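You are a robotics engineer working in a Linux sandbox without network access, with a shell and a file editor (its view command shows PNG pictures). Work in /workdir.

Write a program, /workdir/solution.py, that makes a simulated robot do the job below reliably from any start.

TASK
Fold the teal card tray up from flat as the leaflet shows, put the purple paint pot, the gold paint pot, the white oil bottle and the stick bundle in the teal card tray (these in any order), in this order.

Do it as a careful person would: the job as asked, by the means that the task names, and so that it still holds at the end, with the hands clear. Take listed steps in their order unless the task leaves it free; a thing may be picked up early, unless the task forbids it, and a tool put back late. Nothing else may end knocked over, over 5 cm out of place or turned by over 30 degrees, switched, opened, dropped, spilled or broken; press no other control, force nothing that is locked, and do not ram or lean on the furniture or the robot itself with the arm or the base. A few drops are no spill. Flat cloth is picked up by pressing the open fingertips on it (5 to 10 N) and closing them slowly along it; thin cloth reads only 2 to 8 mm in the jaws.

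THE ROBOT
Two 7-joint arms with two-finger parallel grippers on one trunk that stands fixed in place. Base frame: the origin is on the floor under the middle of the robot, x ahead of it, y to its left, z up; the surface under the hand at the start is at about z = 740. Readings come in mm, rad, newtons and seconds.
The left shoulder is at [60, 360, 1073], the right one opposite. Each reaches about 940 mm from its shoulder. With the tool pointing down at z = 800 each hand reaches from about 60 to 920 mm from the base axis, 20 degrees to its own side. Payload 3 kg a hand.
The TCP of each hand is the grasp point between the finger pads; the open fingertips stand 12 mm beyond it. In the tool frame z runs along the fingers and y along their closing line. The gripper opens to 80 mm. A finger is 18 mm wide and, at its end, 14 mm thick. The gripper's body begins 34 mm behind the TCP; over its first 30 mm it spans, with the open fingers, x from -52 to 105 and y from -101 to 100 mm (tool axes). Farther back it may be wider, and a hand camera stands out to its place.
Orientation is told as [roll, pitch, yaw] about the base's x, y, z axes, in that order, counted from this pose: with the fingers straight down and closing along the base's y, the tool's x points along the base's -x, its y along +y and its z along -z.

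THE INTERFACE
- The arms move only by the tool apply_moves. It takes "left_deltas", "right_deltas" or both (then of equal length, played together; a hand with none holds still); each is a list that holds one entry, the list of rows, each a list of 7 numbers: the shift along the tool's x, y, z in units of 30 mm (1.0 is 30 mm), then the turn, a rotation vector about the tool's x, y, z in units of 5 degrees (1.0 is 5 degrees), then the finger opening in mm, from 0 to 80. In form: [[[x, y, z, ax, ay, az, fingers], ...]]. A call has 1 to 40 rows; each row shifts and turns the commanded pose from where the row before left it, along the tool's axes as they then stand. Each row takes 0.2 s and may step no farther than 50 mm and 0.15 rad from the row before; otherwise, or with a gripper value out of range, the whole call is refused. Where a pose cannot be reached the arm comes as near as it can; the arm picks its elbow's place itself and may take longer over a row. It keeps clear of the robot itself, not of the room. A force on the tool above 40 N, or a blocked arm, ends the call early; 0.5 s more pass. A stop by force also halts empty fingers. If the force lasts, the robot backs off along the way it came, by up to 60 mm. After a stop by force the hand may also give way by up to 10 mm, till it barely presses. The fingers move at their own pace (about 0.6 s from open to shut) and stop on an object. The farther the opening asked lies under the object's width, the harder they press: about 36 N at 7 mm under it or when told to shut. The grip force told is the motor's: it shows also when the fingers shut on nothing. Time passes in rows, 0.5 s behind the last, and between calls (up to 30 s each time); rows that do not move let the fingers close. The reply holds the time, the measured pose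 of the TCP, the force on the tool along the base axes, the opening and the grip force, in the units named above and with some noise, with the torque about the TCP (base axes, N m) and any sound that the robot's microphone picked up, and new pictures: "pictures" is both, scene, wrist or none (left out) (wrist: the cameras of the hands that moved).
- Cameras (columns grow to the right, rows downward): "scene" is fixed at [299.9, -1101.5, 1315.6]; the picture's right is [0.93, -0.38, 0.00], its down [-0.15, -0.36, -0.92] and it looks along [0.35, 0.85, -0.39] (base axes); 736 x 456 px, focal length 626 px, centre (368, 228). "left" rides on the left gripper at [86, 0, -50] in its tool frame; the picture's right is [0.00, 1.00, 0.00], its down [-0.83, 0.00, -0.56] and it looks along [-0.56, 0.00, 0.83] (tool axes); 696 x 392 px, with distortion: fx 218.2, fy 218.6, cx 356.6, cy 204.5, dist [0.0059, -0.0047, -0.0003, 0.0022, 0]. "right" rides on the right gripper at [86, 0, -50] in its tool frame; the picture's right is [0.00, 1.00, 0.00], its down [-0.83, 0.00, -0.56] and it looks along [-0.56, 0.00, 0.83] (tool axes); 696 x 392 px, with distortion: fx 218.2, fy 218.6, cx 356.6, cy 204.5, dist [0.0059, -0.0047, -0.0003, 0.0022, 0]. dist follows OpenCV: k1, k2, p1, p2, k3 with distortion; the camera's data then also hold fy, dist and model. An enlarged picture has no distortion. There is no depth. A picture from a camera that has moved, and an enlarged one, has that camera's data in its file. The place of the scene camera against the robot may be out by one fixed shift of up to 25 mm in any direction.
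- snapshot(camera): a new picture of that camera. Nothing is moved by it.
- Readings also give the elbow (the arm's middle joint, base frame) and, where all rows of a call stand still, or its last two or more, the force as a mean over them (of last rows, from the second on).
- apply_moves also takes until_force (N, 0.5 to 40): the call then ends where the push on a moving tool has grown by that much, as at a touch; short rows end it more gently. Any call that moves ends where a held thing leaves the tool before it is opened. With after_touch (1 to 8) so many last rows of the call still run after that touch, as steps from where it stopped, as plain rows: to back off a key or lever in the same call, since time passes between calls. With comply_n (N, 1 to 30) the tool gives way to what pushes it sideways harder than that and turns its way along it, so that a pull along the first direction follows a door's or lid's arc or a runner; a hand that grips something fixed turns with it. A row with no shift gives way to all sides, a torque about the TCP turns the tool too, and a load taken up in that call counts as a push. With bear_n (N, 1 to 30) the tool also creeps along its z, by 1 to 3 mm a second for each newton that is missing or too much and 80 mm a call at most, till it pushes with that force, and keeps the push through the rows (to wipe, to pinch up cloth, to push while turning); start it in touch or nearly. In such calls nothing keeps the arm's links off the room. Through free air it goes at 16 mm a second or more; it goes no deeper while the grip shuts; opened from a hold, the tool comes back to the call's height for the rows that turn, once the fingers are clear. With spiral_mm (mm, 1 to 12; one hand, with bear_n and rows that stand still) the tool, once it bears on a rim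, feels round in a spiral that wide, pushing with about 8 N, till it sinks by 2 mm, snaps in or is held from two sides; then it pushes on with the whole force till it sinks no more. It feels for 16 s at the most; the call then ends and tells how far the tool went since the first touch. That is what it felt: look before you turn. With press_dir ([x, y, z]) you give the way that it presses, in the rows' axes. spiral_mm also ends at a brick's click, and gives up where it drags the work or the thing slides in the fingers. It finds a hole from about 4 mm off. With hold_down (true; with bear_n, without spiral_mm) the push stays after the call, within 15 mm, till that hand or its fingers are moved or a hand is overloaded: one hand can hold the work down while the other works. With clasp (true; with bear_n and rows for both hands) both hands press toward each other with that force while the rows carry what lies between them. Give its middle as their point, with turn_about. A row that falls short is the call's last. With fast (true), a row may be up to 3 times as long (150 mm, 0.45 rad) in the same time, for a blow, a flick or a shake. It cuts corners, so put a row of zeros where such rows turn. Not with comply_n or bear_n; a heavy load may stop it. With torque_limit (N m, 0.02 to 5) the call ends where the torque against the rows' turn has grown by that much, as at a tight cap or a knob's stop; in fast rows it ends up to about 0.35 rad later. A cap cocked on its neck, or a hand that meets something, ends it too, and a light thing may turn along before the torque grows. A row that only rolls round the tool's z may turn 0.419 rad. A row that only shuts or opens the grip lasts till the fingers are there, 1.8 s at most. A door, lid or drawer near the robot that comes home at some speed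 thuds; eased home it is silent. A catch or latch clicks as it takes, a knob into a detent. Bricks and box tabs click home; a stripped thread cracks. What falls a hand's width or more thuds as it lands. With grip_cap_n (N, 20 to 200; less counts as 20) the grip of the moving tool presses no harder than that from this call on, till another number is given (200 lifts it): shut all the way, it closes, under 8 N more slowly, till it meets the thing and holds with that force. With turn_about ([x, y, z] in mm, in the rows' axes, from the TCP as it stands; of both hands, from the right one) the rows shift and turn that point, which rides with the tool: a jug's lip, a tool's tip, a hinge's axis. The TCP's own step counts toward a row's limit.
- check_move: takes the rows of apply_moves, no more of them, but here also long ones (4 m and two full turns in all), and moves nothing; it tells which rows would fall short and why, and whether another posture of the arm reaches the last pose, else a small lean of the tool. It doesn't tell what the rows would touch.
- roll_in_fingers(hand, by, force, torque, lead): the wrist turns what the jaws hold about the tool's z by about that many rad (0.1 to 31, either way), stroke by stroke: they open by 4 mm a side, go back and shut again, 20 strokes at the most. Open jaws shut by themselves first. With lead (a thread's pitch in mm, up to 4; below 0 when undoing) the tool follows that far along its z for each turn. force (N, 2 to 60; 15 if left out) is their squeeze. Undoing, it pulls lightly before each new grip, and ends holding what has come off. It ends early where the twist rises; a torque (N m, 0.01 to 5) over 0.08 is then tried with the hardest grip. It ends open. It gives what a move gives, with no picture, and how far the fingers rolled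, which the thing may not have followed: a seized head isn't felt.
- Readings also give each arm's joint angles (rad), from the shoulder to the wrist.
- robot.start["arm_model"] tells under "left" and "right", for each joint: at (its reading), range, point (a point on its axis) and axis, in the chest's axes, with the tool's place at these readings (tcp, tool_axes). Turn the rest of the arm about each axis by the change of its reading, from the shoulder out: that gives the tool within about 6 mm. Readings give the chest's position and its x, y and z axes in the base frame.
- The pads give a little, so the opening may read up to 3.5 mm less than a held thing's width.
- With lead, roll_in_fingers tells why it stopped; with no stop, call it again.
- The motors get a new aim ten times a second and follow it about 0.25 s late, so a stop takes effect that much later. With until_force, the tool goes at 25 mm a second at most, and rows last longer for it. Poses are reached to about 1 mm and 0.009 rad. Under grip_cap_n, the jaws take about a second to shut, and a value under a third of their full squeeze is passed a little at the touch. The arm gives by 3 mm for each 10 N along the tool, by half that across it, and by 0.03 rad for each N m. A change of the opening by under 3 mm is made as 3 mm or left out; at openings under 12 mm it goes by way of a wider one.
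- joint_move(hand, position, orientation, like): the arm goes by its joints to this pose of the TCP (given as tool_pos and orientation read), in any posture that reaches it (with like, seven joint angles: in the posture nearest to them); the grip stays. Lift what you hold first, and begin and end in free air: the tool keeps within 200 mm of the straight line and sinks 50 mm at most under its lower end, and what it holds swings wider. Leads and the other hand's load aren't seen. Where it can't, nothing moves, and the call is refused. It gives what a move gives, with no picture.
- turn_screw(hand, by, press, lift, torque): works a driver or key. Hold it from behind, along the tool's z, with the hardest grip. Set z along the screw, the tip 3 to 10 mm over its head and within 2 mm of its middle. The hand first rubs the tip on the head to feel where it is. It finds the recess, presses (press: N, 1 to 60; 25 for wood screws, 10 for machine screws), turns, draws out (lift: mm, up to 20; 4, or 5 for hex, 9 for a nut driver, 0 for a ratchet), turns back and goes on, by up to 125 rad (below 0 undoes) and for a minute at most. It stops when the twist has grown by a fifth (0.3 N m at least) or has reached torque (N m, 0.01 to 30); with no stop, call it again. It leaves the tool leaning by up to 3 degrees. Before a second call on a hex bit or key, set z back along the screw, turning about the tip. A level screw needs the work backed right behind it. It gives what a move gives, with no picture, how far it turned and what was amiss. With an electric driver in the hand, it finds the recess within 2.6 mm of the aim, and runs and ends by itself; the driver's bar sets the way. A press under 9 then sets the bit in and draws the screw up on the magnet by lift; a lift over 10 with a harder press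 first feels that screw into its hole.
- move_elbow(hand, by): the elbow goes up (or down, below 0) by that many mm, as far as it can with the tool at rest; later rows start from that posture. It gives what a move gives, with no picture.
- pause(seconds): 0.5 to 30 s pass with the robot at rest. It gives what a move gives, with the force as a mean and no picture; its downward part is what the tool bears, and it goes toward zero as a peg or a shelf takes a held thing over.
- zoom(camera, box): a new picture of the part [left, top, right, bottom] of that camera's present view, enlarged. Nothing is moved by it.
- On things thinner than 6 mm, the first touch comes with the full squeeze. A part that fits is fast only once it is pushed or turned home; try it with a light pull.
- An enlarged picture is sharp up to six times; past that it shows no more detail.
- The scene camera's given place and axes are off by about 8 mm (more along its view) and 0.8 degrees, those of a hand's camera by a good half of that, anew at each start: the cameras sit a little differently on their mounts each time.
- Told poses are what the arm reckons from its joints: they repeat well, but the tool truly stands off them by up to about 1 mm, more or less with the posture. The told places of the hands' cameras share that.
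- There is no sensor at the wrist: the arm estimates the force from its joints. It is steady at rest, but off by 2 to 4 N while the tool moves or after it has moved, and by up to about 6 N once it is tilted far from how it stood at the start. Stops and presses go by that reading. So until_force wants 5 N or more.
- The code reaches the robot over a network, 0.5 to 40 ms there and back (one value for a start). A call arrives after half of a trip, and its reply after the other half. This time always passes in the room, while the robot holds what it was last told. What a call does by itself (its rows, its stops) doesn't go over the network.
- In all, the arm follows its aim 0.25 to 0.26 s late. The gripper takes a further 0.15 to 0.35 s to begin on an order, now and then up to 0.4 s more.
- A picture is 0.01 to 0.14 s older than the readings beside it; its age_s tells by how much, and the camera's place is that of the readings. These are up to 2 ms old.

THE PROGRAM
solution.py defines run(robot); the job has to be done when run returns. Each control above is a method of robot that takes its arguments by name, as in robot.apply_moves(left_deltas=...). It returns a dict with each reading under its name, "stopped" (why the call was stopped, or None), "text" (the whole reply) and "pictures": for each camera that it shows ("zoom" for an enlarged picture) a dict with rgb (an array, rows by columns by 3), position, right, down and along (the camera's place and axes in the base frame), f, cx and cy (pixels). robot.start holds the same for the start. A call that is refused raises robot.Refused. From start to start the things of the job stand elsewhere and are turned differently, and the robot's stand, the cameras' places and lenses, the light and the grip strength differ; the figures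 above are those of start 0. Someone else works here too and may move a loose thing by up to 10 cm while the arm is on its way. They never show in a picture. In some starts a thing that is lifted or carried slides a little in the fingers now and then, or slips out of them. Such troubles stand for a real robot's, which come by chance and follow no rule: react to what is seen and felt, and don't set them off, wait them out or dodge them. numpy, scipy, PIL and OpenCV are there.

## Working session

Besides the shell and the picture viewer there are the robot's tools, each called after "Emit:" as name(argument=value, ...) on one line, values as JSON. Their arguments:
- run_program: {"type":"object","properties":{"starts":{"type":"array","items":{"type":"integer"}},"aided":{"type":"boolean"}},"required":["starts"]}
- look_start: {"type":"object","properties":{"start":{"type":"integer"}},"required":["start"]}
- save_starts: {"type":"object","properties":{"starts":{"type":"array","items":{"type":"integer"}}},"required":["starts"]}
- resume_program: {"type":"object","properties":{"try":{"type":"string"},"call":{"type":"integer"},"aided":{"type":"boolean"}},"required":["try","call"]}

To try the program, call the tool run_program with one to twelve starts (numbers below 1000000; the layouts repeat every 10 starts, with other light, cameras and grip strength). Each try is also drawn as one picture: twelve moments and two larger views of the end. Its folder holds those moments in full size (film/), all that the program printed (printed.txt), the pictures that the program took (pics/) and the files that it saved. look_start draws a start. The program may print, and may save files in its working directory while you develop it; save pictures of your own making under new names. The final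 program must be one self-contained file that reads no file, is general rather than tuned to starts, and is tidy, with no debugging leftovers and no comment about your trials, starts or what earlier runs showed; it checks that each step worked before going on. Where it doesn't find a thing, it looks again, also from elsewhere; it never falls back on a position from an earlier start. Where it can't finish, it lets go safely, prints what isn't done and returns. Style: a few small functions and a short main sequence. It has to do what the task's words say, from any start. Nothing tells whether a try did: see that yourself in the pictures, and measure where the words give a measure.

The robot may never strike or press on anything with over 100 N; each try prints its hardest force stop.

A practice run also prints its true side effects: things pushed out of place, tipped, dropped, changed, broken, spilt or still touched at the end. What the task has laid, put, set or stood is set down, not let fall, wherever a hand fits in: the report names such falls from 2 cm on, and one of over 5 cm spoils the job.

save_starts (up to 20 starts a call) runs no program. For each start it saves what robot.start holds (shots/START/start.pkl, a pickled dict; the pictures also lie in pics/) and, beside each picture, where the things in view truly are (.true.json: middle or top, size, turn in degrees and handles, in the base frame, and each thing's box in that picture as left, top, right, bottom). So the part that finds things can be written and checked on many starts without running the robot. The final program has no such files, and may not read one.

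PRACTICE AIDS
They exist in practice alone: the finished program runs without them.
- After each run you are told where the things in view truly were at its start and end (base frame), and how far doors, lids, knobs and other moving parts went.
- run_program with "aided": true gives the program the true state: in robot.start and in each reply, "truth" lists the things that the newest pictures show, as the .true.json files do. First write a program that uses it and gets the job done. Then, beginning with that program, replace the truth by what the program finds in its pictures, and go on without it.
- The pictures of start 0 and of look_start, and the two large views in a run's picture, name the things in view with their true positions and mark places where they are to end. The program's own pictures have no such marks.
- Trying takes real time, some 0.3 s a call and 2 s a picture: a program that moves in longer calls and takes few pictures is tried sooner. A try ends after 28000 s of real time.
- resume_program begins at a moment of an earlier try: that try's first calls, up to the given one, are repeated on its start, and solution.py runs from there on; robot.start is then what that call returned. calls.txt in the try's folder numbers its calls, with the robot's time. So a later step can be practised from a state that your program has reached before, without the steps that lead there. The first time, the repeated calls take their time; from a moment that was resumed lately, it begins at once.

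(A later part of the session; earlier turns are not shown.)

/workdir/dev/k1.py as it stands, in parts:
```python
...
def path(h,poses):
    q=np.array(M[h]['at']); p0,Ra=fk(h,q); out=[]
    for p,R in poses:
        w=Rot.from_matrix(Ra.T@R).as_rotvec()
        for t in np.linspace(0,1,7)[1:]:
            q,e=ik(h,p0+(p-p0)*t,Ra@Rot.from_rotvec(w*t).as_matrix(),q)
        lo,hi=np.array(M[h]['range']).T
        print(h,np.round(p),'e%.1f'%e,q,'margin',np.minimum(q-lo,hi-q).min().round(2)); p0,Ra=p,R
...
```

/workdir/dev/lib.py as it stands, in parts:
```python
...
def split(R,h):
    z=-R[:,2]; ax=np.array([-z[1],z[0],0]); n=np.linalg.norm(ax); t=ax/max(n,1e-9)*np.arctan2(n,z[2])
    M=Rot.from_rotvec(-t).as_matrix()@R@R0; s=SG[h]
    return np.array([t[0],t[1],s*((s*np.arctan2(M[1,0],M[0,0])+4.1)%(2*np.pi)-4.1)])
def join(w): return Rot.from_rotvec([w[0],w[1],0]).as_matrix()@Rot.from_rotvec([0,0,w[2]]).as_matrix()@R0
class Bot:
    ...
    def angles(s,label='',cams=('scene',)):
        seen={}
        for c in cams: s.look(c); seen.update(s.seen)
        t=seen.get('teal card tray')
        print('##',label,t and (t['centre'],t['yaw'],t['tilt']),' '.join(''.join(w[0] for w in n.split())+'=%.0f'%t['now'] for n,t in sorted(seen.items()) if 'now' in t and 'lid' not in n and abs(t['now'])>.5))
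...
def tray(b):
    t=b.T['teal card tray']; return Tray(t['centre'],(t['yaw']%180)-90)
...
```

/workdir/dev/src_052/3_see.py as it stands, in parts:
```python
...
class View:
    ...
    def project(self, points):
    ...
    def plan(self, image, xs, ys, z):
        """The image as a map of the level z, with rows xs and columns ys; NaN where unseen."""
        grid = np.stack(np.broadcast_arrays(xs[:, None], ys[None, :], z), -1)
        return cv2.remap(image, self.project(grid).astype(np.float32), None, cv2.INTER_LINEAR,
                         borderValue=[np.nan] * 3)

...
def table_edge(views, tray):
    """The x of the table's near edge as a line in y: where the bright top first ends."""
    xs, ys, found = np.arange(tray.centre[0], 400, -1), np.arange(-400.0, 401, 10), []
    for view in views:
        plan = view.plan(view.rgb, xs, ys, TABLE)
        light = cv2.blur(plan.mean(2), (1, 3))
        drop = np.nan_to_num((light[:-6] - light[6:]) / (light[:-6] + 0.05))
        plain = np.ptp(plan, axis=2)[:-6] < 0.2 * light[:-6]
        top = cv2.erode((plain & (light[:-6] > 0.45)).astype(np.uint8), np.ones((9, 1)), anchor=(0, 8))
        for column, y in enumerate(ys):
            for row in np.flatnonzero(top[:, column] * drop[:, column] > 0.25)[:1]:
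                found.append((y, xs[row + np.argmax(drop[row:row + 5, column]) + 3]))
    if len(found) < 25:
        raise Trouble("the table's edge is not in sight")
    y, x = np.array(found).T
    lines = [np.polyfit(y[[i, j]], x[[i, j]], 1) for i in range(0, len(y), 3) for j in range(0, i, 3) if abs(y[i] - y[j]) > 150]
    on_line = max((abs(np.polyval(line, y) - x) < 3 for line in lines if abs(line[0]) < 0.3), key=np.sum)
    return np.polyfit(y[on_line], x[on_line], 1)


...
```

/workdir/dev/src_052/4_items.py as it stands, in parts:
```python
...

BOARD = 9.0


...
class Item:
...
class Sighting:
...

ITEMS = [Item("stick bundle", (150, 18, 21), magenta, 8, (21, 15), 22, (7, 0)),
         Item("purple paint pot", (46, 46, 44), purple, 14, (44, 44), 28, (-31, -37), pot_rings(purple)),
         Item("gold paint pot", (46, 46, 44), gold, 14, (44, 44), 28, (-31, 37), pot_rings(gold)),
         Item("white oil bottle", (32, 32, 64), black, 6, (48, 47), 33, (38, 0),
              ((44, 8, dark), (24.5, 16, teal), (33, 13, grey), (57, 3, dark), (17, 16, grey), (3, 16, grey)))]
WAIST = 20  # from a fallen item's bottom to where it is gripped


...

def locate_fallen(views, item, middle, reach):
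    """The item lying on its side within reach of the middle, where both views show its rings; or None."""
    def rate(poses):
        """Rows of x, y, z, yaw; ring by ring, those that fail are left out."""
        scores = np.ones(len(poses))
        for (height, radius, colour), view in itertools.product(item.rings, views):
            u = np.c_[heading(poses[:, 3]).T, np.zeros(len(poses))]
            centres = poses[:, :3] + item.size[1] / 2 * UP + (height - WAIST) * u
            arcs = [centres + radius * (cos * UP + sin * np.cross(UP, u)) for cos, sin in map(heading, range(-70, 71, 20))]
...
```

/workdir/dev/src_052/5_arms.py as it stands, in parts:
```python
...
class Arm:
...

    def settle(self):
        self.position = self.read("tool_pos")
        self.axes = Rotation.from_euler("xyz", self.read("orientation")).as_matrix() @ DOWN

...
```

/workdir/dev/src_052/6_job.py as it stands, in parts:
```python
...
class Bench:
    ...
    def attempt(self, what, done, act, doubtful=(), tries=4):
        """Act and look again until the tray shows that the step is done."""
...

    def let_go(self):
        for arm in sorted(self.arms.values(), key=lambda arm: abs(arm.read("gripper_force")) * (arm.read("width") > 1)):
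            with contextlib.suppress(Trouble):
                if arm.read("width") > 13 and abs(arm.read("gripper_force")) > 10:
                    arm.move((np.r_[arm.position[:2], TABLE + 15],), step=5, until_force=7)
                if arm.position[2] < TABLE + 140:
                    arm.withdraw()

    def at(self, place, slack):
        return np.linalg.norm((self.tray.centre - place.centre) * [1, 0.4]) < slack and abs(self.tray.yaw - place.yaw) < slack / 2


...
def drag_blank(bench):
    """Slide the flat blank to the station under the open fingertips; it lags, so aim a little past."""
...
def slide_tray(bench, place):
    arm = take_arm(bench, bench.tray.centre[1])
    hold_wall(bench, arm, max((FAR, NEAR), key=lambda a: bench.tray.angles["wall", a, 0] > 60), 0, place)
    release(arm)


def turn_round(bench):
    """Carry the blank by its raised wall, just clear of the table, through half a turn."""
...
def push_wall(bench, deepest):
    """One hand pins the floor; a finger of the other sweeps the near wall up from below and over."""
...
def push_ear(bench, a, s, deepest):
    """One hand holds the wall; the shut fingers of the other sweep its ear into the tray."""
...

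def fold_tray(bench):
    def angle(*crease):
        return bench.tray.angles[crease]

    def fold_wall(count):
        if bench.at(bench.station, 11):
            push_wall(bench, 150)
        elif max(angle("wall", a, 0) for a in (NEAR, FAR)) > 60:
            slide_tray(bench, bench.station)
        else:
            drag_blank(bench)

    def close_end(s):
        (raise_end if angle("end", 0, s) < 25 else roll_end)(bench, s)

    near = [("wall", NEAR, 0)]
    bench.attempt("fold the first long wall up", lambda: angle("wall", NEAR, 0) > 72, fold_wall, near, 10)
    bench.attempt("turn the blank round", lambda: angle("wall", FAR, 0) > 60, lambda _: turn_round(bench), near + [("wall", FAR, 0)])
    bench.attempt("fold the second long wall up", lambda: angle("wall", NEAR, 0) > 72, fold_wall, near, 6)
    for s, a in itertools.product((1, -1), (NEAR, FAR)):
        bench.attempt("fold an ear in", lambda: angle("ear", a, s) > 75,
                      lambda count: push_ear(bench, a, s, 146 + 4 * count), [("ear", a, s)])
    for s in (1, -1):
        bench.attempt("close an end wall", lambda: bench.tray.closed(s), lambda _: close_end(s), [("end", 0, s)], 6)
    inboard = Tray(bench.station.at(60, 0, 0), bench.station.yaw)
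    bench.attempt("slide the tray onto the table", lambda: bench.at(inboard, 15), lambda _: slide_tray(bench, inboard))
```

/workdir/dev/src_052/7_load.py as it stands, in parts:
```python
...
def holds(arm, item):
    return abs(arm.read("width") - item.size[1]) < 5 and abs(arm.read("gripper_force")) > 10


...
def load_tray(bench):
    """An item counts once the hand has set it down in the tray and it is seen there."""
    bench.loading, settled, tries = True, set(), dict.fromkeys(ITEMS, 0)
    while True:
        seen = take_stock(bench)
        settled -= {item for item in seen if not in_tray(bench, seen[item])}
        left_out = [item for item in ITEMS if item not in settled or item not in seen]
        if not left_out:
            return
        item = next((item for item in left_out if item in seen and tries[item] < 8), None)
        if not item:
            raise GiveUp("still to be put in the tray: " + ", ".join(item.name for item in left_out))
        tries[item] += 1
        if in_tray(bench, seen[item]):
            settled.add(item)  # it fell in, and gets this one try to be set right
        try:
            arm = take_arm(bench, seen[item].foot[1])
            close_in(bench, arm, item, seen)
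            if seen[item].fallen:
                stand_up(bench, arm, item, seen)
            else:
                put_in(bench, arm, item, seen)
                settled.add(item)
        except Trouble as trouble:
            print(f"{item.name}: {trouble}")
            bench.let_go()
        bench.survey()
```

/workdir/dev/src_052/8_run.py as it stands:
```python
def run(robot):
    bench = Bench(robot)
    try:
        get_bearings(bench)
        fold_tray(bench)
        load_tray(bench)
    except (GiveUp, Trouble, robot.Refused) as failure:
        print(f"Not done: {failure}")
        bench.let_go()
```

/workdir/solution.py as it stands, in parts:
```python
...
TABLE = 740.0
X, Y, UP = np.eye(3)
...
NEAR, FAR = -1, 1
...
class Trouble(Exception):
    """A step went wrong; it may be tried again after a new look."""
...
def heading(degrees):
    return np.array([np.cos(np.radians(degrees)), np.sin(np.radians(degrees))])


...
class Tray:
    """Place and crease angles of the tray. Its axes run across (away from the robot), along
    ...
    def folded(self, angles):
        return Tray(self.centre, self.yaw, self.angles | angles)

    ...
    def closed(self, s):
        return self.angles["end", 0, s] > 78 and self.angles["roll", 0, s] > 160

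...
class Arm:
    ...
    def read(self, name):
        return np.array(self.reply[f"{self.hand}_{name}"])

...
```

View /workdir/runs/053_start3322/film.png

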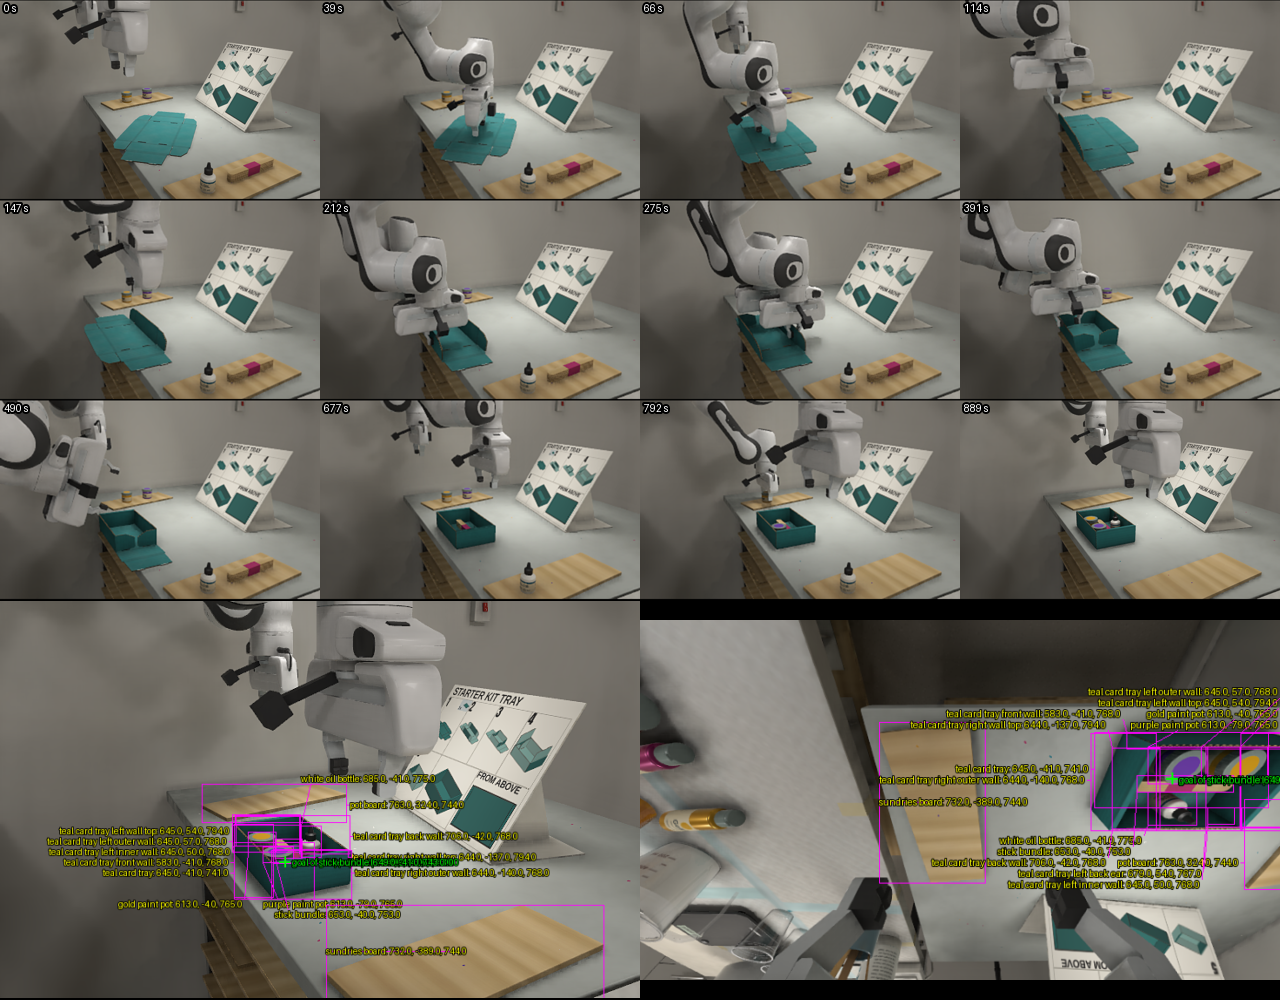

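```bash
cd /workdir/dev; ./mk2; awk 'length>118{print FILENAME": "FNR": "length": "$0}' src/*.py; python3 -m pyflakes ../solution.py 2>&1 | head; python3 - <<'E'
import ast,re,collections
s=open('/workdir/solution.py').read(); t=ast.parse(s)
names=collections.Counter(re.findall(r'\w+',s))
for n in ast.walk(t):
    if isinstance(n,(ast.FunctionDef,ast.ClassDef)):
        if names[n.name]<2: print('unused',n.name)
        if isinstance(n,ast.FunctionDef):
            used={x.id for x in ast.walk(n) if isinstance(x,ast.Name) and isinstance(x.ctx,ast.Load)}
            for a in n.args.args:
                if a.arg not in used: print('arg',n.name,a.arg)
            for x in ast.walk(n):
                if isinstance(x,ast.Name) and isinstance(x.ctx,ast.Store) and x.id not in used and x.id!='_': print('var',n.name,x.id)
            if n.end_lineno-n.lineno>26: print('long',n.name,n.end_lineno-n.lineno)
for n in t.body:
    if isinstance(n,ast.Assign):
        for x in ast.walk(n.targets[0]):
            if isinstance(x,ast.Name) and names[x.id]<2: print('const',x.id)
E
grep -n '#' ../solution.py | grep -v '# ---' | cut -c1-160
```

```text
src/3_see.py: 129: 119:     return [tray.folded({crease: end, ("roll", 0, s): roll}) for end in range(0, 91, 10) for roll in range(0, 181, 15)]
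src/3_see.py: 188: 128:     lines = [np.polyfit(y[[i, j]], x[[i, j]], 1) for i in range(0, len(y), 3) for j in range(0, i, 3) if abs(y[i] - y[j]) > 150]
src/4_items.py: 122: 123:             arcs = [centres + radius * (cos * UP + sin * np.cross(UP, u)) for cos, sin in map(heading, range(-70, 71, 20))]
src/4_items.py: 141: 121:         poses = np.repeat(best, 100, 0) + np.random.default_rng(0).normal(0, spread, (100 * len(best), 4)) * [1, 1, 1, 3]
src/5_arms.py: 4: 119: FINGERTIP = np.array([[i * x, j * 14, z] for i in (-1, 1) for j in (-1, 1) for x, z in ((5, 12), (7.8, 10.8), (9, 8))])
src/6_job.py: 61: 120:         for arm in sorted(self.arms.values(), key=lambda arm: abs(arm.read("gripper_force")) * (arm.read("width") > 1)):
src/6_job.py: 69: 130:         return np.linalg.norm((self.tray.centre - place.centre) * [1, 0.4]) < slack and abs(self.tray.yaw - place.yaw) < slack / 2
src/6_job.py: 334: 133:     bench.attempt("turn the blank round", lambda: angle("wall", FAR, 0) > 60, lambda _: turn_round(bench), near + [("wall", FAR, 0)])
src/6_job.py: 342: 119:     bench.attempt("slide the tray onto the table", lambda: bench.at(inboard, 15), lambda _: slide_tray(bench, inboard))
python3.13: No module named pyflakes
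long locate_fallen 29
long roll_end 32
arg fold_wall count
23:# The blank: half sizes between creases, then the panels' lengths.
127:    CLEAR_ROWS = 275  # the fingers fill the rows below
183:        if closed:  # whatever stands in the tray or hangs over it leaves no hole
335:    size: tuple       # length, width, height
336:    colour: Callable  # picks out the pixels of the item's mark: its band, lid or cap
337:    radius: float     # of a disc that the mark covers
338:    mark: tuple       # height of the mark over the item's foot, seen from above and from beside
339:    grip: float       # height of the TCP over the item's foot
340:    place: tuple      # in the tray: across, along
341:    rings: tuple = ()  # height, radius and colour of the bands that show when it lies on its side
350:    foot: np.ndarray  # of a fallen item: on the table under the place to grip it
351:    yaw: float        # of a fallen item: toward its lid or cap
393:WAIST = 20  # from a fallen item's bottom to where it is gripped
474:ALONG, ACROSS = 0, -90  # twists of the hand: jaws closing along the tray, or across it with the camera outward
475:OVERHAND = (0, 10, 20, 125, 15, 42, 3)  # joint angles with the elbow up and the fingers pointing down
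476:UNDERHAND = (35, 15, 5, 145, -131, 56, 73)  # with the fingers pointing forward and the camera outward
477:LEVEL = (16, 6, 14, 143, -142, 55, -20)  # and forward with the camera on top
523:        if np.cos(last[2] - first[2]) > 0.95:  # a small twist always goes the short way round
592:OVERHANG = 33  # from the table's edge to the tray's middle while it is folded
603:        self.station = None  # where the tray is worked on, overhanging the table's edge
757:DWELL = 10  # seconds for an over-bent crease to take its set
864:        except Slipped:  # the card is meant to slide through the fingers here
1086:    last_twist = -180 if (turn @ axes)[2, 0] > 0 else -360  # the camera ends above or below the hand
1113:            settled.add(item)  # it fell in, and gets this one try to be set right
```

```bash
cd /workdir/dev; python3 - <<'E'
def sub(p,old,new):
    s=open(p).read(); assert s.count(old)==1,(p,old); open(p,'w').write(s.replace(old,new))
sub('src/3_see.py','''    return [tray.folded({crease: end, ("roll", 0, s): roll}) for end in range(0, 91, 10) for roll in range(0, 181, 15)]
''','''    return [tray.folded({crease: end, ("roll", 0, s): roll})
            for end in range(0, 91, 10) for roll in range(0, 181, 15)]
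''')
sub('src/3_see.py','''    if len(found) < 25:
        raise Trouble("the table's edge is not in sight")
    y, x = np.array(found).T
    lines = [np.polyfit(y[[i, j]], x[[i, j]], 1) for i in range(0, len(y), 3) for j in range(0, i, 3) if abs(y[i] - y[j]) > 150]
    on_line = max((abs(np.polyval(line, y) - x) < 3 for line in lines if abs(line[0]) < 0.3), key=np.sum)
    return np.polyfit(y[on_line], x[on_line], 1)
''','''    y, x = np.array(found).reshape(-1, 2).T
    pairs = [[i, j] for i, j in itertools.combinations(range(0, len(y), 3), 2)
             if abs(y[i] - y[j]) > max(150, 3.3 * abs(x[i] - x[j]))]
    if len(found) < 25 or not pairs:
        raise Trouble("the table's edge is not in sight")
    on_line = max((abs(np.polyval(np.polyfit(y[pair], x[pair], 1), y) - x) < 3 for pair in pairs), key=np.sum)
    return np.polyfit(y[on_line], x[on_line], 1)
''')
s=open('src/4_items.py').read()
old=s[s.index('def locate_fallen'):]
new='''def rate_lying(poses, views, masks, item):
    """Of the poses (rows of x, y, z, yaw), those whose rings show in every view, and how well."""
    scores, arc = np.ones(len(poses)), heading(np.arange(-70, 71, 20)).T
    for (height, radius, colour), view in itertools.product(item.rings, views):
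        axis = np.c_[heading(poses[:, 3]).T, np.zeros(len(poses))]
        centres = poses[:, :3] + item.size[1] / 2 * UP + (height - WAIST) * axis
        ring = np.array([centres + radius * (cos * UP + sin * np.cross(UP, axis)) for cos, sin in arc])
        columns, rows = np.moveaxis(view.project(ring), -1, 0)
        share = map_coordinates(masks[view, colour], [rows, columns], order=1).mean(0)
        poses, scores = poses[share > 0.15], (scores * share)[share > 0.15]
    return poses, scores ** (1 / len(item.rings) / len(views))


def locate_fallen(views, item, middle, reach):
    """The item lying on its side within reach of the middle, where both views show its rings; or None."""
    masks = {(view, colour): cv2.GaussianBlur(colour(*np.moveaxis(view.rgb, 2, 0)).astype(np.float32), None, 0.8)
             for view in views for _, _, colour in item.rings}
    xs, ys = (np.arange(m - r, m + r, 2.5) for m, r in zip(middle, np.broadcast_to(reach, 2)))
    (height, radius, colour), ground = item.rings[0], TABLE + BOARD / 2
    shown = [view.plan(masks[view, colour], xs, ys, ground + item.size[1] / 2 + radius) for view in views]
    cells = np.argwhere(np.min(shown, 0) > 0.3)
    poses = np.array([[*([xs[row], ys[column]] - (height - WAIST) * heading(yaw)), ground, yaw]
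                      for row, column in cells[::1 + len(cells) // 3000] for yaw in range(0, 360, 15)])
    for spread in (3, 2, 1, 0.5):
        poses, scores = rate_lying(poses.reshape(-1, 4), views, masks, item)
        if not len(poses):
            return None
        best = poses[np.argsort(-scores)[:30]]
        poses = np.random.default_rng(0).normal(np.repeat(best, 100, 0), spread * np.array([1, 1, 1, 3]))
        poses[:, 2] = np.clip(poses[:, 2], TABLE, TABLE + BOARD)
    return Sighting(best[0, :3], best[0, 3], scores.max(), True) if scores.max() > 0.79 else None


'''
open('src/4_items.py','w').write(s.replace(old,new))
sub('src/4_items.py','''    size: tuple       # length, width, height
    colour: Callable  # picks out the pixels of the item's mark: its band, lid or cap
    radius: float     # of a disc that the mark covers
    mark: tuple       # height of the mark over the item's foot, seen from above and from beside
    grip: float       # height of the TCP over the item's foot
    place: tuple      # in the tray: across, along
''','''    size: tuple        # length, width, height
    colour: Callable   # picks out the pixels of the item's mark: its band, lid or cap
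    radius: float      # of a disc that the mark covers
    mark: tuple        # height of the mark over the item's foot, seen from above and from beside
    grip: float        # height of the TCP over the item's foot
    place: tuple       # in the tray: across, along
''')
sub('src/4_items.py','''ITEMS = [Item("stick bundle"''','''BOTTLE_RINGS = (44, 8, dark), (24.5, 16, teal), (33, 13, grey), (57, 3, dark), (17, 16, grey), (3, 16, grey)
ITEMS = [Item("stick bundle"''')
sub('src/4_items.py''','''(38, 0),
              ((44, 8, dark), (24.5, 16, teal), (33, 13, grey), (57, 3, dark), (17, 16, grey), (3, 16, grey)))]
WAIST = 20  # from a fallen item's bottom to where it is gripped
''','''(38, 0), BOTTLE_RINGS)]
''')
sub('src/4_items.py','''BOARD = 9.0
''','''BOARD = 9.0  # thickness of the boards that the items stand on
WAIST = 20   # from a fallen item's bottom to where it is gripped
''')
sub('src/5_arms.py','''FINGERTIP = np.array([[i * x, j * 14, z] for i in (-1, 1) for j in (-1, 1) for x, z in ((5, 12), (7.8, 10.8), (9, 8))])
''','''FINGERTIP = np.array([[i * x, j * 14, z] for i in (-1, 1) for j in (-1, 1)
                      for x, z in ((5, 12), (7.8, 10.8), (9, 8))])
''')
sub('src/6_job.py','''    def let_go(self):
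        for arm in sorted(self.arms.values(), key=lambda arm: abs(arm.read("gripper_force")) * (arm.read("width") > 1)):
            with contextlib.suppress(Trouble):
                if arm.read("width") > 13 and abs(arm.read("gripper_force")) > 10:
''','''    def let_go(self):
        """Free both hands, the gripping one last; an item is lowered until it rests."""
        for arm in sorted(self.arms.values(), key=lambda arm: arm.gripped() > 1):
            with contextlib.suppress(Trouble):
                if arm.gripped() > 13:
''')
sub('src/5_arms.py','''    def settle(self):
''','''    def gripped(self):
        """The width of what the jaws press on."""
        return float(self.read("width")) if abs(self.read("gripper_force")) > 10 else 0.0

    def settle(self):
''')
sub('src/7_load.py','''    return abs(arm.read("width") - item.size[1]) < 5 and abs(arm.read("gripper_force")) > 10
''','''    return abs(arm.gripped() - item.size[1]) < 5
''')
sub('src/6_job.py','''        return np.linalg.norm((self.tray.centre - place.centre) * [1, 0.4]) < slack and abs(self.tray.yaw - place.yaw) < slack / 2
''','''        off = np.linalg.norm((self.tray.centre - place.centre) * [1, 0.4])
        return off < slack and abs(self.tray.yaw - place.yaw) < slack / 2
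''')
s=open('src/6_job.py').read()
old=s[s.index('def fold_tray'):]
new='''def fold_tray(bench):
    """Long walls, ears and end walls, in the leaflet's order."""
    def past(limit, *crease):
        return lambda: bench.tray.angles[crease] > limit

    def fold_wall(_):
        if bench.at(bench.station, 11):
            push_wall(bench, 150)
        elif max(bench.tray.angles[wall] for wall in (near, far)) > 60:
            slide_tray(bench, bench.station)
        else:
            drag_blank(bench)

    def close_end(s):
        (raise_end if bench.tray.angles["end", 0, s] < 25 else roll_end)(bench, s)

    near, far = ("wall", NEAR, 0), ("wall", FAR, 0)
    bench.attempt("fold the first long wall up", past(72, *near), fold_wall, [near], 10)
    bench.attempt("turn the blank round", past(60, *far), lambda _: turn_round(bench), [near, far])
    bench.attempt("fold the second long wall up", past(72, *near), fold_wall, [near], 6)
    for s, a in itertools.product((1, -1), (NEAR, FAR)):
        bench.attempt("fold an ear in", past(75, "ear", a, s),
                      lambda count: push_ear(bench, a, s, 146 + 4 * count), [("ear", a, s)])
    for s in (1, -1):
        bench.attempt("close an end wall", lambda: bench.tray.closed(s), lambda _: close_end(s), [("end", 0, s)], 6)
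    inboard = Tray(bench.station.at(60, 0, 0), bench.station.yaw)
    bench.attempt("slide the tray off the edge", lambda: bench.at(inboard, 15), lambda _: slide_tray(bench, inboard))


'''
new=new.replace('"slide the tray off the edge", lambda: bench.at(inboard, 15), lambda _: slide_tray(bench, inboard))','"slide the tray back onto the table", lambda: bench.at(inboard, 15),\n                  lambda _: slide_tray(bench, inboard))')
open('src/6_job.py','w').write(s.replace(old,new))
sub('src/8_run.py','''        print(f"Not done: {failure}")
        bench.let_go()
''','''        bench.let_go()
        print(f"Not done: the tray is not {'loaded' if bench.loading else 'folded and loaded'}: {failure}")
''')
E
./mk2; awk 'length>118{print FILENAME": "FNR": "length}' src/*.py; python3 l5.py; python3 l2.py | cut -c1-130 | head -8; tail -c 200 src/7_load.py | cat -A | tail -3; grep -n -B3 '^# -----' ../solution.py | head -60
```

```text
[ 586.9 -171.4  934.1] [183. 173. 159.]
[ 629.  -240.7  914.6] [180. 170. 157.]
Sighting(foot=array([ 710.7, -189.8,  740. ]), yaw=np.float64(30.890393746870046), score=np.float64(0.8999177391163975), fallen=True)
whit [692.0, -228.0, 756.0] 90 | purp None 0.0s | gold None 0.4s | whit [ 691.6 -228.1  756. ] 199 0.93 0.3s
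whit [692.0, -228.0, 756.0] 90 | purp None 0.0s | gold None 0.5s | whit [ 691.2 -227.1  756. ] 200 0.93 0.2s
whit [692.0, -228.0, 756.0] 90 | purp None 0.0s | gold None 0.4s | whit [ 691.6 -228.5  756.2] 196 0.93 0.2s
purp [633.0, 177.0, 763.0] 88 | purp [646.7 172.6 763. ] 334 0.81 0.1s | gold None 0.4s | whit None 0.1s
purp [633.0, 177.0, 763.0] 88 | purp [634.3 175.9 763. ] 147 0.95 0.1s | gold None 0.4s | whit None 0.2s
purp [633.0, 177.0, 763.0] 88 | purp [634.1 176.7 763. ] 154 0.89 0.1s | gold None 0.2s | whit None 0.2s
whit [666.0, -372.0, 781.0] 0 | purp None 0.0s | gold None 0.6s | whit None 0.3s
whit [666.0, -372.0, 781.0] 0 | purp None 0.0s | gold None 0.4s | whit None 0.2s
        bench.survey()$
$
$
46-    return np.array([np.cos(np.radians(degrees)), np.sin(np.radians(degrees))])
47-
48-
49:# ---------------------------------------------------------------- the tray
--
119-        return faces, edges
120-
121-
122:# ---------------------------------------------------------------- seeing
--
326-    return np.clip((left + right) / 2, -70, 70)
327-
328-
329:# ---------------------------------------------------------------- the things to put in
--
472-    return Sighting(best[0, :3], best[0, 3], scores.max(), True) if scores.max() > 0.79 else None
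473-
474-
475:# ---------------------------------------------------------------- moving
--
597-        self.rise(140)
598-
599-
600:# ---------------------------------------------------------------- the workbench
--
697-    raise GiveUp("the blank and the table's edge cannot be made out")
698-
699-
700:# ---------------------------------------------------------------- moving the tray
--
764-    release(arm)
765-
766-
767:# ---------------------------------------------------------------- folding
--
945-                  lambda _: slide_tray(bench, inboard))
946-
947-
948:# ---------------------------------------------------------------- loading
```

```bash
cd /workdir/dev; cat > l7.py <<'E'
import pickle,glob,json,os
from PIL import Image
def load(d):
    g={}; exec(''.join(open(f).read() for f in sorted(glob.glob(d+'/*.py'))),g); return g
import sys,types
sys.modules['builtins'].__dict__
A,B=load('src'),load('src_052')
import numpy as np
for d in sorted(glob.glob('/workdir/runs/053_*'))[:5]:
    fs=sorted([f for f in glob.glob(d+'/pics/*.json') if 'true' not in f and 'scene' not in f],key=lambda f:int(os.path.basename(f).split('_')[0]))
    fs=[f for f in fs if not os.path.basename(f).startswith('000')][:6]
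    L=pickle.load(open(d+'/log.pkl','rb'))
    out=[]
    for g in (A,B):
        vs=[]
        for f in fs:
            j=json.load(open(f)); j={k:np.array(v) if isinstance(v,list) else v for k,v in j.items()}; j['rgb']=np.array(Image.open(f[:-4]+'png').convert('RGB'))
            vs.append(g['View'](j,L[-1]['mounts'][int('right' in f)]))
        out.append(g['table_edge'](vs,g['Tray'](L[0]['true'][:2],0)).round(4))
    print(out)
E
python3 l7.py; rm -rf src_054; cp -r src src_054; ./mk2; grep -c 'truth\|pickle\|open(' ../solution.py
```

```text
[array([-8.100000e-03,  5.508663e+02]), array([-8.100000e-03,  5.508663e+02])]
[array([2.900000e-03, 5.494676e+02]), array([2.900000e-03, 5.494676e+02])]
[array([3.100000e-03, 5.495393e+02]), array([3.100000e-03, 5.495393e+02])]
[array([1.100000e-03, 5.517174e+02]), array([1.100000e-03, 5.517174e+02])]
[array([7.500000e-03, 5.509827e+02]), array([7.500000e-03, 5.509827e+02])]
0
```

Emit:
run_program(starts=[41270,52381,63492,74503,85614,96725,17836,28947,39058,40169,51234,62347], aided=false)

```text
start 41270: the program ran to its end; ended at 903 s after 468 calls; force stops 0; side effects: none; picture: runs/054_start41270/film.png
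truly, at the start (base frame, mm): teal card tray middle [717.0, -1.0, 741.0], turned -115.0 degrees; purple paint pot middle [685.0, 381.0, 771.0], turned -115.0 degrees; teal card tray inside top [720.0, -2.0, 743.0], turned -115.0 degrees; gold paint pot middle [785.0, 334.0, 771.0], turned -115.0 degrees; white oil bottle middle [812.0, -407.0, 781.0], turned 78.0 degrees; stick bundle middle [680.0, -378.0, 759.0], turned 168.0 degrees; teal card tray right inner wall middle [639.0, -168.0, 741.0], turned to 0.0 degrees (shut 90.0, open 0.0); sundries board middle [729.0, -388.0, 744.0], turned 78.0 degrees; teal card tray right wall top middle [651.0, -141.0, 741.0], turned to 0.0 degrees (shut 90.0, open 0.0); teal card tray right outer wall middle [664.0, -114.0, 741.0], turned to 0.0 degrees (shut 90.0, open 0.0); teal card tray left front ear middle [690.0, 147.0, 741.0], turned to 0.0 degrees (shut 90.0, open 0.0); teal card tray right back ear middle [744.0, -148.0, 741.0], turned to 0.0 degrees (shut 90.0, open 0.0); teal card tray right front ear middle [586.0, -75.0, 741.0], turned to 0.0 degrees (shut 90.0, open 0.0); teal card tray left wall top middle [782.0, 140.0, 741.0], turned to 0.0 degrees (shut 90.0, open 0.0); teal card tray left outer wall middle [770.0, 113.0, 741.0], turned to 0.0 degrees (shut 90.0, open 0.0); teal card tray front wall middle [637.0, 37.0, 741.0], turned to 0.0 degrees (shut 90.0, open 0.0)
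truly, at the end (base frame, mm): teal card tray middle [645.0, -8.0, 741.0], turned 90.0 degrees; purple paint pot middle [613.0, -44.0, 765.0], turned -115.0 degrees; teal card tray inside top [641.0, -8.0, 743.0], turned 90.0 degrees; gold paint pot middle [613.0, 30.0, 765.0], turned -119.0 degrees; white oil bottle middle [683.0, -8.0, 775.0], turned 78.0 degrees; stick bundle middle [654.0, -8.0, 753.0], turned -89.0 degrees; pot board middle [730.0, 359.0, 744.0], turned -115.0 degrees; sundries board middle [729.0, -388.0, 744.0], turned 78.0 degrees; teal card tray right wall top middle [644.0, 88.0, 794.0], turned to 91.0 degrees (shut 90.0, open 0.0); teal card tray right front ear middle [679.0, 88.0, 767.0], turned to 89.5 degrees (shut 90.0, open 0.0); teal card tray right outer wall middle [644.0, 91.0, 768.0], turned to 89.5 degrees (shut 90.0, open 0.0); teal card tray left wall top middle [645.0, -103.0, 794.0], turned to 91.8 degrees (shut 90.0, open 0.0); teal card tray right inner wall middle [644.0, 84.0, 768.0], turned to 88.2 degrees (shut 90.0, open 0.0); teal card tray left outer wall middle [645.0, -106.0, 768.0], turned to 89.5 degrees (shut 90.0, open 0.0); teal card tray left inner wall middle [645.0, -99.0, 768.0], turned to 87.4 degrees (shut 90.0, open 0.0); teal card tray left front ear middle [680.0, -103.0, 767.0], turned to 89.5 degrees (shut 90.0, open 0.0)
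truly, parts that move: teal card tray right inner wall turns from 90 (shut) to 0 (open) degrees: 0 at the start, 0 to 110.3 on the way, 88.2 at the end; teal card tray right wall top turns from 90 (shut) to 0 (open) degrees: 0 at the start, 0 to 98.3 on the way, 91 at the end; teal card tray right outer wall turns from 90 (shut) to 0 (open) degrees: 0 at the start, 0 to 90.7 on the way, 89.5 at the end; teal card tray left front ear turns from 90 (shut) to 0 (open) degrees: 0 at the start, -9.9 to 156.5 on the way, 89.5 at the end; teal card tray right back ear turns from 90 (shut) to 0 (open) degrees: 0 at the start, -10.2 to 155.2 on the way, 89.5 at the end; teal card tray right front ear turns from 90 (shut) to 0 (open) degrees: 0 at the start, -9.9 to 154.9 on the way, 89.5 at the end; teal card tray left wall top turns from 90 (shut) to 0 (open) degrees: 0 at the start, 0 to 99 on the way, 91.8 at the end; teal card tray left outer wall turns from 90 (shut) to 0 (open) degrees: 0 at the start, 0 to 90.6 on the way, 89.5 at the end
gold paint pot: it is not in the fingers

start 52381: the program ran to its end; ended at 845 s after 436 calls; force stops 0; side effects: none; picture: runs/054_start52381/film.png
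truly, at the start (base frame, mm): teal card tray middle [745.0, -54.0, 741.0], turned 94.0 degrees; purple paint pot middle [783.0, 328.0, 771.0], turned 89.0 degrees; teal card tray inside top [741.0, -54.0, 743.0], turned 94.0 degrees; gold paint pot middle [673.0, 331.0, 771.0], turned 89.0 degrees; white oil bottle middle [670.0, -356.0, 781.0], turned -87.0 degrees; stick bundle middle [805.0, -348.0, 759.0], turned 3.0 degrees; teal card tray right back ear middle [649.0, 61.0, 741.0], turned to 0.0 degrees (shut 90.0, open 0.0); teal card tray left back ear middle [668.0, -182.0, 741.0], turned to 0.0 degrees (shut 90.0, open 0.0); teal card tray right inner wall middle [730.0, 130.0, 741.0], turned to 0.0 degrees (shut 90.0, open 0.0); teal card tray right wall top middle [733.0, 100.0, 741.0], turned to 0.0 degrees (shut 90.0, open 0.0); sundries board middle [755.0, -351.0, 744.0], turned -87.0 degrees; teal card tray right outer wall middle [735.0, 71.0, 741.0], turned to 0.0 degrees (shut 90.0, open 0.0); teal card tray left inner wall middle [759.0, -238.0, 741.0], turned to 0.0 degrees (shut 90.0, open 0.0); teal card tray left wall top middle [757.0, -208.0, 741.0], turned to 0.0 degrees (shut 90.0, open 0.0); teal card tray left outer wall middle [755.0, -179.0, 741.0], turned to 0.0 degrees (shut 90.0, open 0.0); pot board middle [733.0, 329.0, 744.0], turned 89.0 degrees
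truly, at the end (base frame, mm): teal card tray middle [643.0, -9.0, 741.0], turned -90.0 degrees; purple paint pot middle [613.0, -46.0, 765.0], turned 89.0 degrees; teal card tray inside top [647.0, -9.0, 743.0], turned -90.0 degrees; gold paint pot middle [612.0, 28.0, 765.0], turned 89.0 degrees; white oil bottle middle [682.0, -10.0, 775.0], turned -86.0 degrees; stick bundle middle [650.0, -9.0, 753.0], turned 90.0 degrees; pot board middle [733.0, 329.0, 744.0], turned 89.0 degrees; sundries board middle [755.0, -351.0, 744.0], turned -87.0 degrees; teal card tray left wall top middle [643.0, 87.0, 794.0], turned to 91.4 degrees (shut 90.0, open 0.0); teal card tray left back ear middle [677.0, 87.0, 767.0], turned to 89.5 degrees (shut 90.0, open 0.0); teal card tray left outer wall middle [643.0, 90.0, 768.0], turned to 89.5 degrees (shut 90.0, open 0.0); teal card tray right wall top middle [644.0, -104.0, 794.0], turned to 93.4 degrees (shut 90.0, open 0.0); teal card tray left inner wall middle [643.0, 83.0, 768.0], turned to 87.9 degrees (shut 90.0, open 0.0); teal card tray right outer wall middle [644.0, -107.0, 768.0], turned to 89.5 degrees (shut 90.0, open 0.0); teal card tray right inner wall middle [643.0, -100.0, 768.0], turned to 85.8 degrees (shut 90.0, open 0.0); teal card tray right back ear middle [678.0, -104.0, 767.0], turned to 89.5 degrees (shut 90.0, open 0.0)
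truly, parts that move: teal card tray right back ear turns from 90 (shut) to 0 (open) degrees: 0 at the start, -7.6 to 154.4 on the way, 89.5 at the end; teal card tray left back ear turns from 90 (shut) to 0 (open) degrees: 0 at the start, -7.6 to 154.3 on the way, 89.5 at the end; teal card tray right inner wall turns from 90 (shut) to 0 (open) degrees: 0 at the start, 0 to 108.8 on the way, 85.8 at the end; teal card tray right wall top turns from 90 (shut) to 0 (open) degrees: 0 at the start, 0 to 99.6 on the way, 93.4 at the end; teal card tray right outer wall turns from 90 (shut) to 0 (open) degrees: 0 at the start, 0 to 90.5 on the way, 89.5 at the end; teal card tray left inner wall turns from 90 (shut) to 0 (open) degrees: 0 at the start, 0 to 110.2 on the way, 87.9 at the end; teal card tray left wall top turns from 90 (shut) to 0 (open) degrees: 0 at the start, 0 to 98.3 on the way, 91.4 at the end; teal card tray left outer wall turns from 90 (shut) to 0 (open) degrees: 0 at the start, 0 to 90.7 on the way, 89.5 at the end

start 63492: the program ran to its end; ended at 858 s after 435 calls; force stops 0; side effects: none; picture: runs/054_start63492/film.png
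truly, at the start (base frame, mm): teal card tray middle [696.0, -51.0, 741.0], turned 51.0 degrees; purple paint pot middle [812.0, 334.0, 771.0], turned 102.0 degrees; teal card tray inside top [692.0, -49.0, 743.0], turned 51.0 degrees; gold paint pot middle [704.0, 311.0, 771.0], turned 102.0 degrees; white oil bottle middle [647.0, -398.0, 781.0], turned -84.0 degrees; stick bundle middle [781.0, -384.0, 759.0], turned 6.0 degrees; teal card tray left inner wall middle [581.0, -195.0, 741.0], turned to 0.0 degrees (shut 90.0, open 0.0); teal card tray left wall top middle [599.0, -173.0, 741.0], turned to 0.0 degrees (shut 90.0, open 0.0); teal card tray left outer wall middle [618.0, -149.0, 741.0], turned to 0.0 degrees (shut 90.0, open 0.0); teal card tray left front ear middle [687.0, -201.0, 741.0], turned to 0.0 degrees (shut 90.0, open 0.0); teal card tray left back ear middle [552.0, -93.0, 741.0], turned to 0.0 degrees (shut 90.0, open 0.0); teal card tray right back ear middle [704.0, 98.0, 741.0], turned to 0.0 degrees (shut 90.0, open 0.0); teal card tray back wall middle [627.0, 4.0, 741.0], turned to 0.0 degrees (shut 90.0, open 0.0); sundries board middle [732.0, -389.0, 744.0], turned -84.0 degrees; teal card tray front wall middle [765.0, -106.0, 741.0], turned to 0.0 degrees (shut 90.0, open 0.0); teal card tray right outer wall middle [773.0, 46.0, 741.0], turned to 0.0 degrees (shut 90.0, open 0.0)
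truly, at the end (base frame, mm): teal card tray middle [644.0, -40.0, 741.0], turned -90.0 degrees; purple paint pot middle [613.0, -78.0, 765.0], turned 102.0 degrees; teal card tray inside top [648.0, -40.0, 743.0], turned -90.0 degrees; gold paint pot middle [614.0, -4.0, 765.0], turned 102.0 degrees; white oil bottle middle [683.0, -42.0, 775.0], turned -84.0 degrees; stick bundle middle [650.0, -40.0, 753.0], turned 90.0 degrees; pot board middle [763.0, 324.0, 744.0], turned 102.0 degrees; sundries board middle [732.0, -389.0, 744.0], turned -84.0 degrees; teal card tray right wall top middle [644.0, -136.0, 794.0], turned to 91.4 degrees (shut 90.0, open 0.0); teal card tray right outer wall middle [644.0, -139.0, 768.0], turned to 89.5 degrees (shut 90.0, open 0.0); teal card tray left wall top middle [644.0, 55.0, 795.0], turned to 89.7 degrees (shut 90.0, open 0.0); teal card tray left back ear middle [678.0, 55.0, 767.0], turned to 89.5 degrees (shut 90.0, open 0.0); teal card tray left outer wall middle [644.0, 58.0, 768.0], turned to 89.5 degrees (shut 90.0, open 0.0); teal card tray left inner wall middle [644.0, 51.0, 768.0], turned to 89.5 degrees (shut 90.0, open 0.0); teal card tray front wall middle [582.0, -40.0, 768.0], turned to 89.8 degrees (shut 90.0, open 0.0); teal card tray back wall middle [705.0, -40.0, 768.0], turned to 90.1 degrees (shut 90.0, open 0.0)
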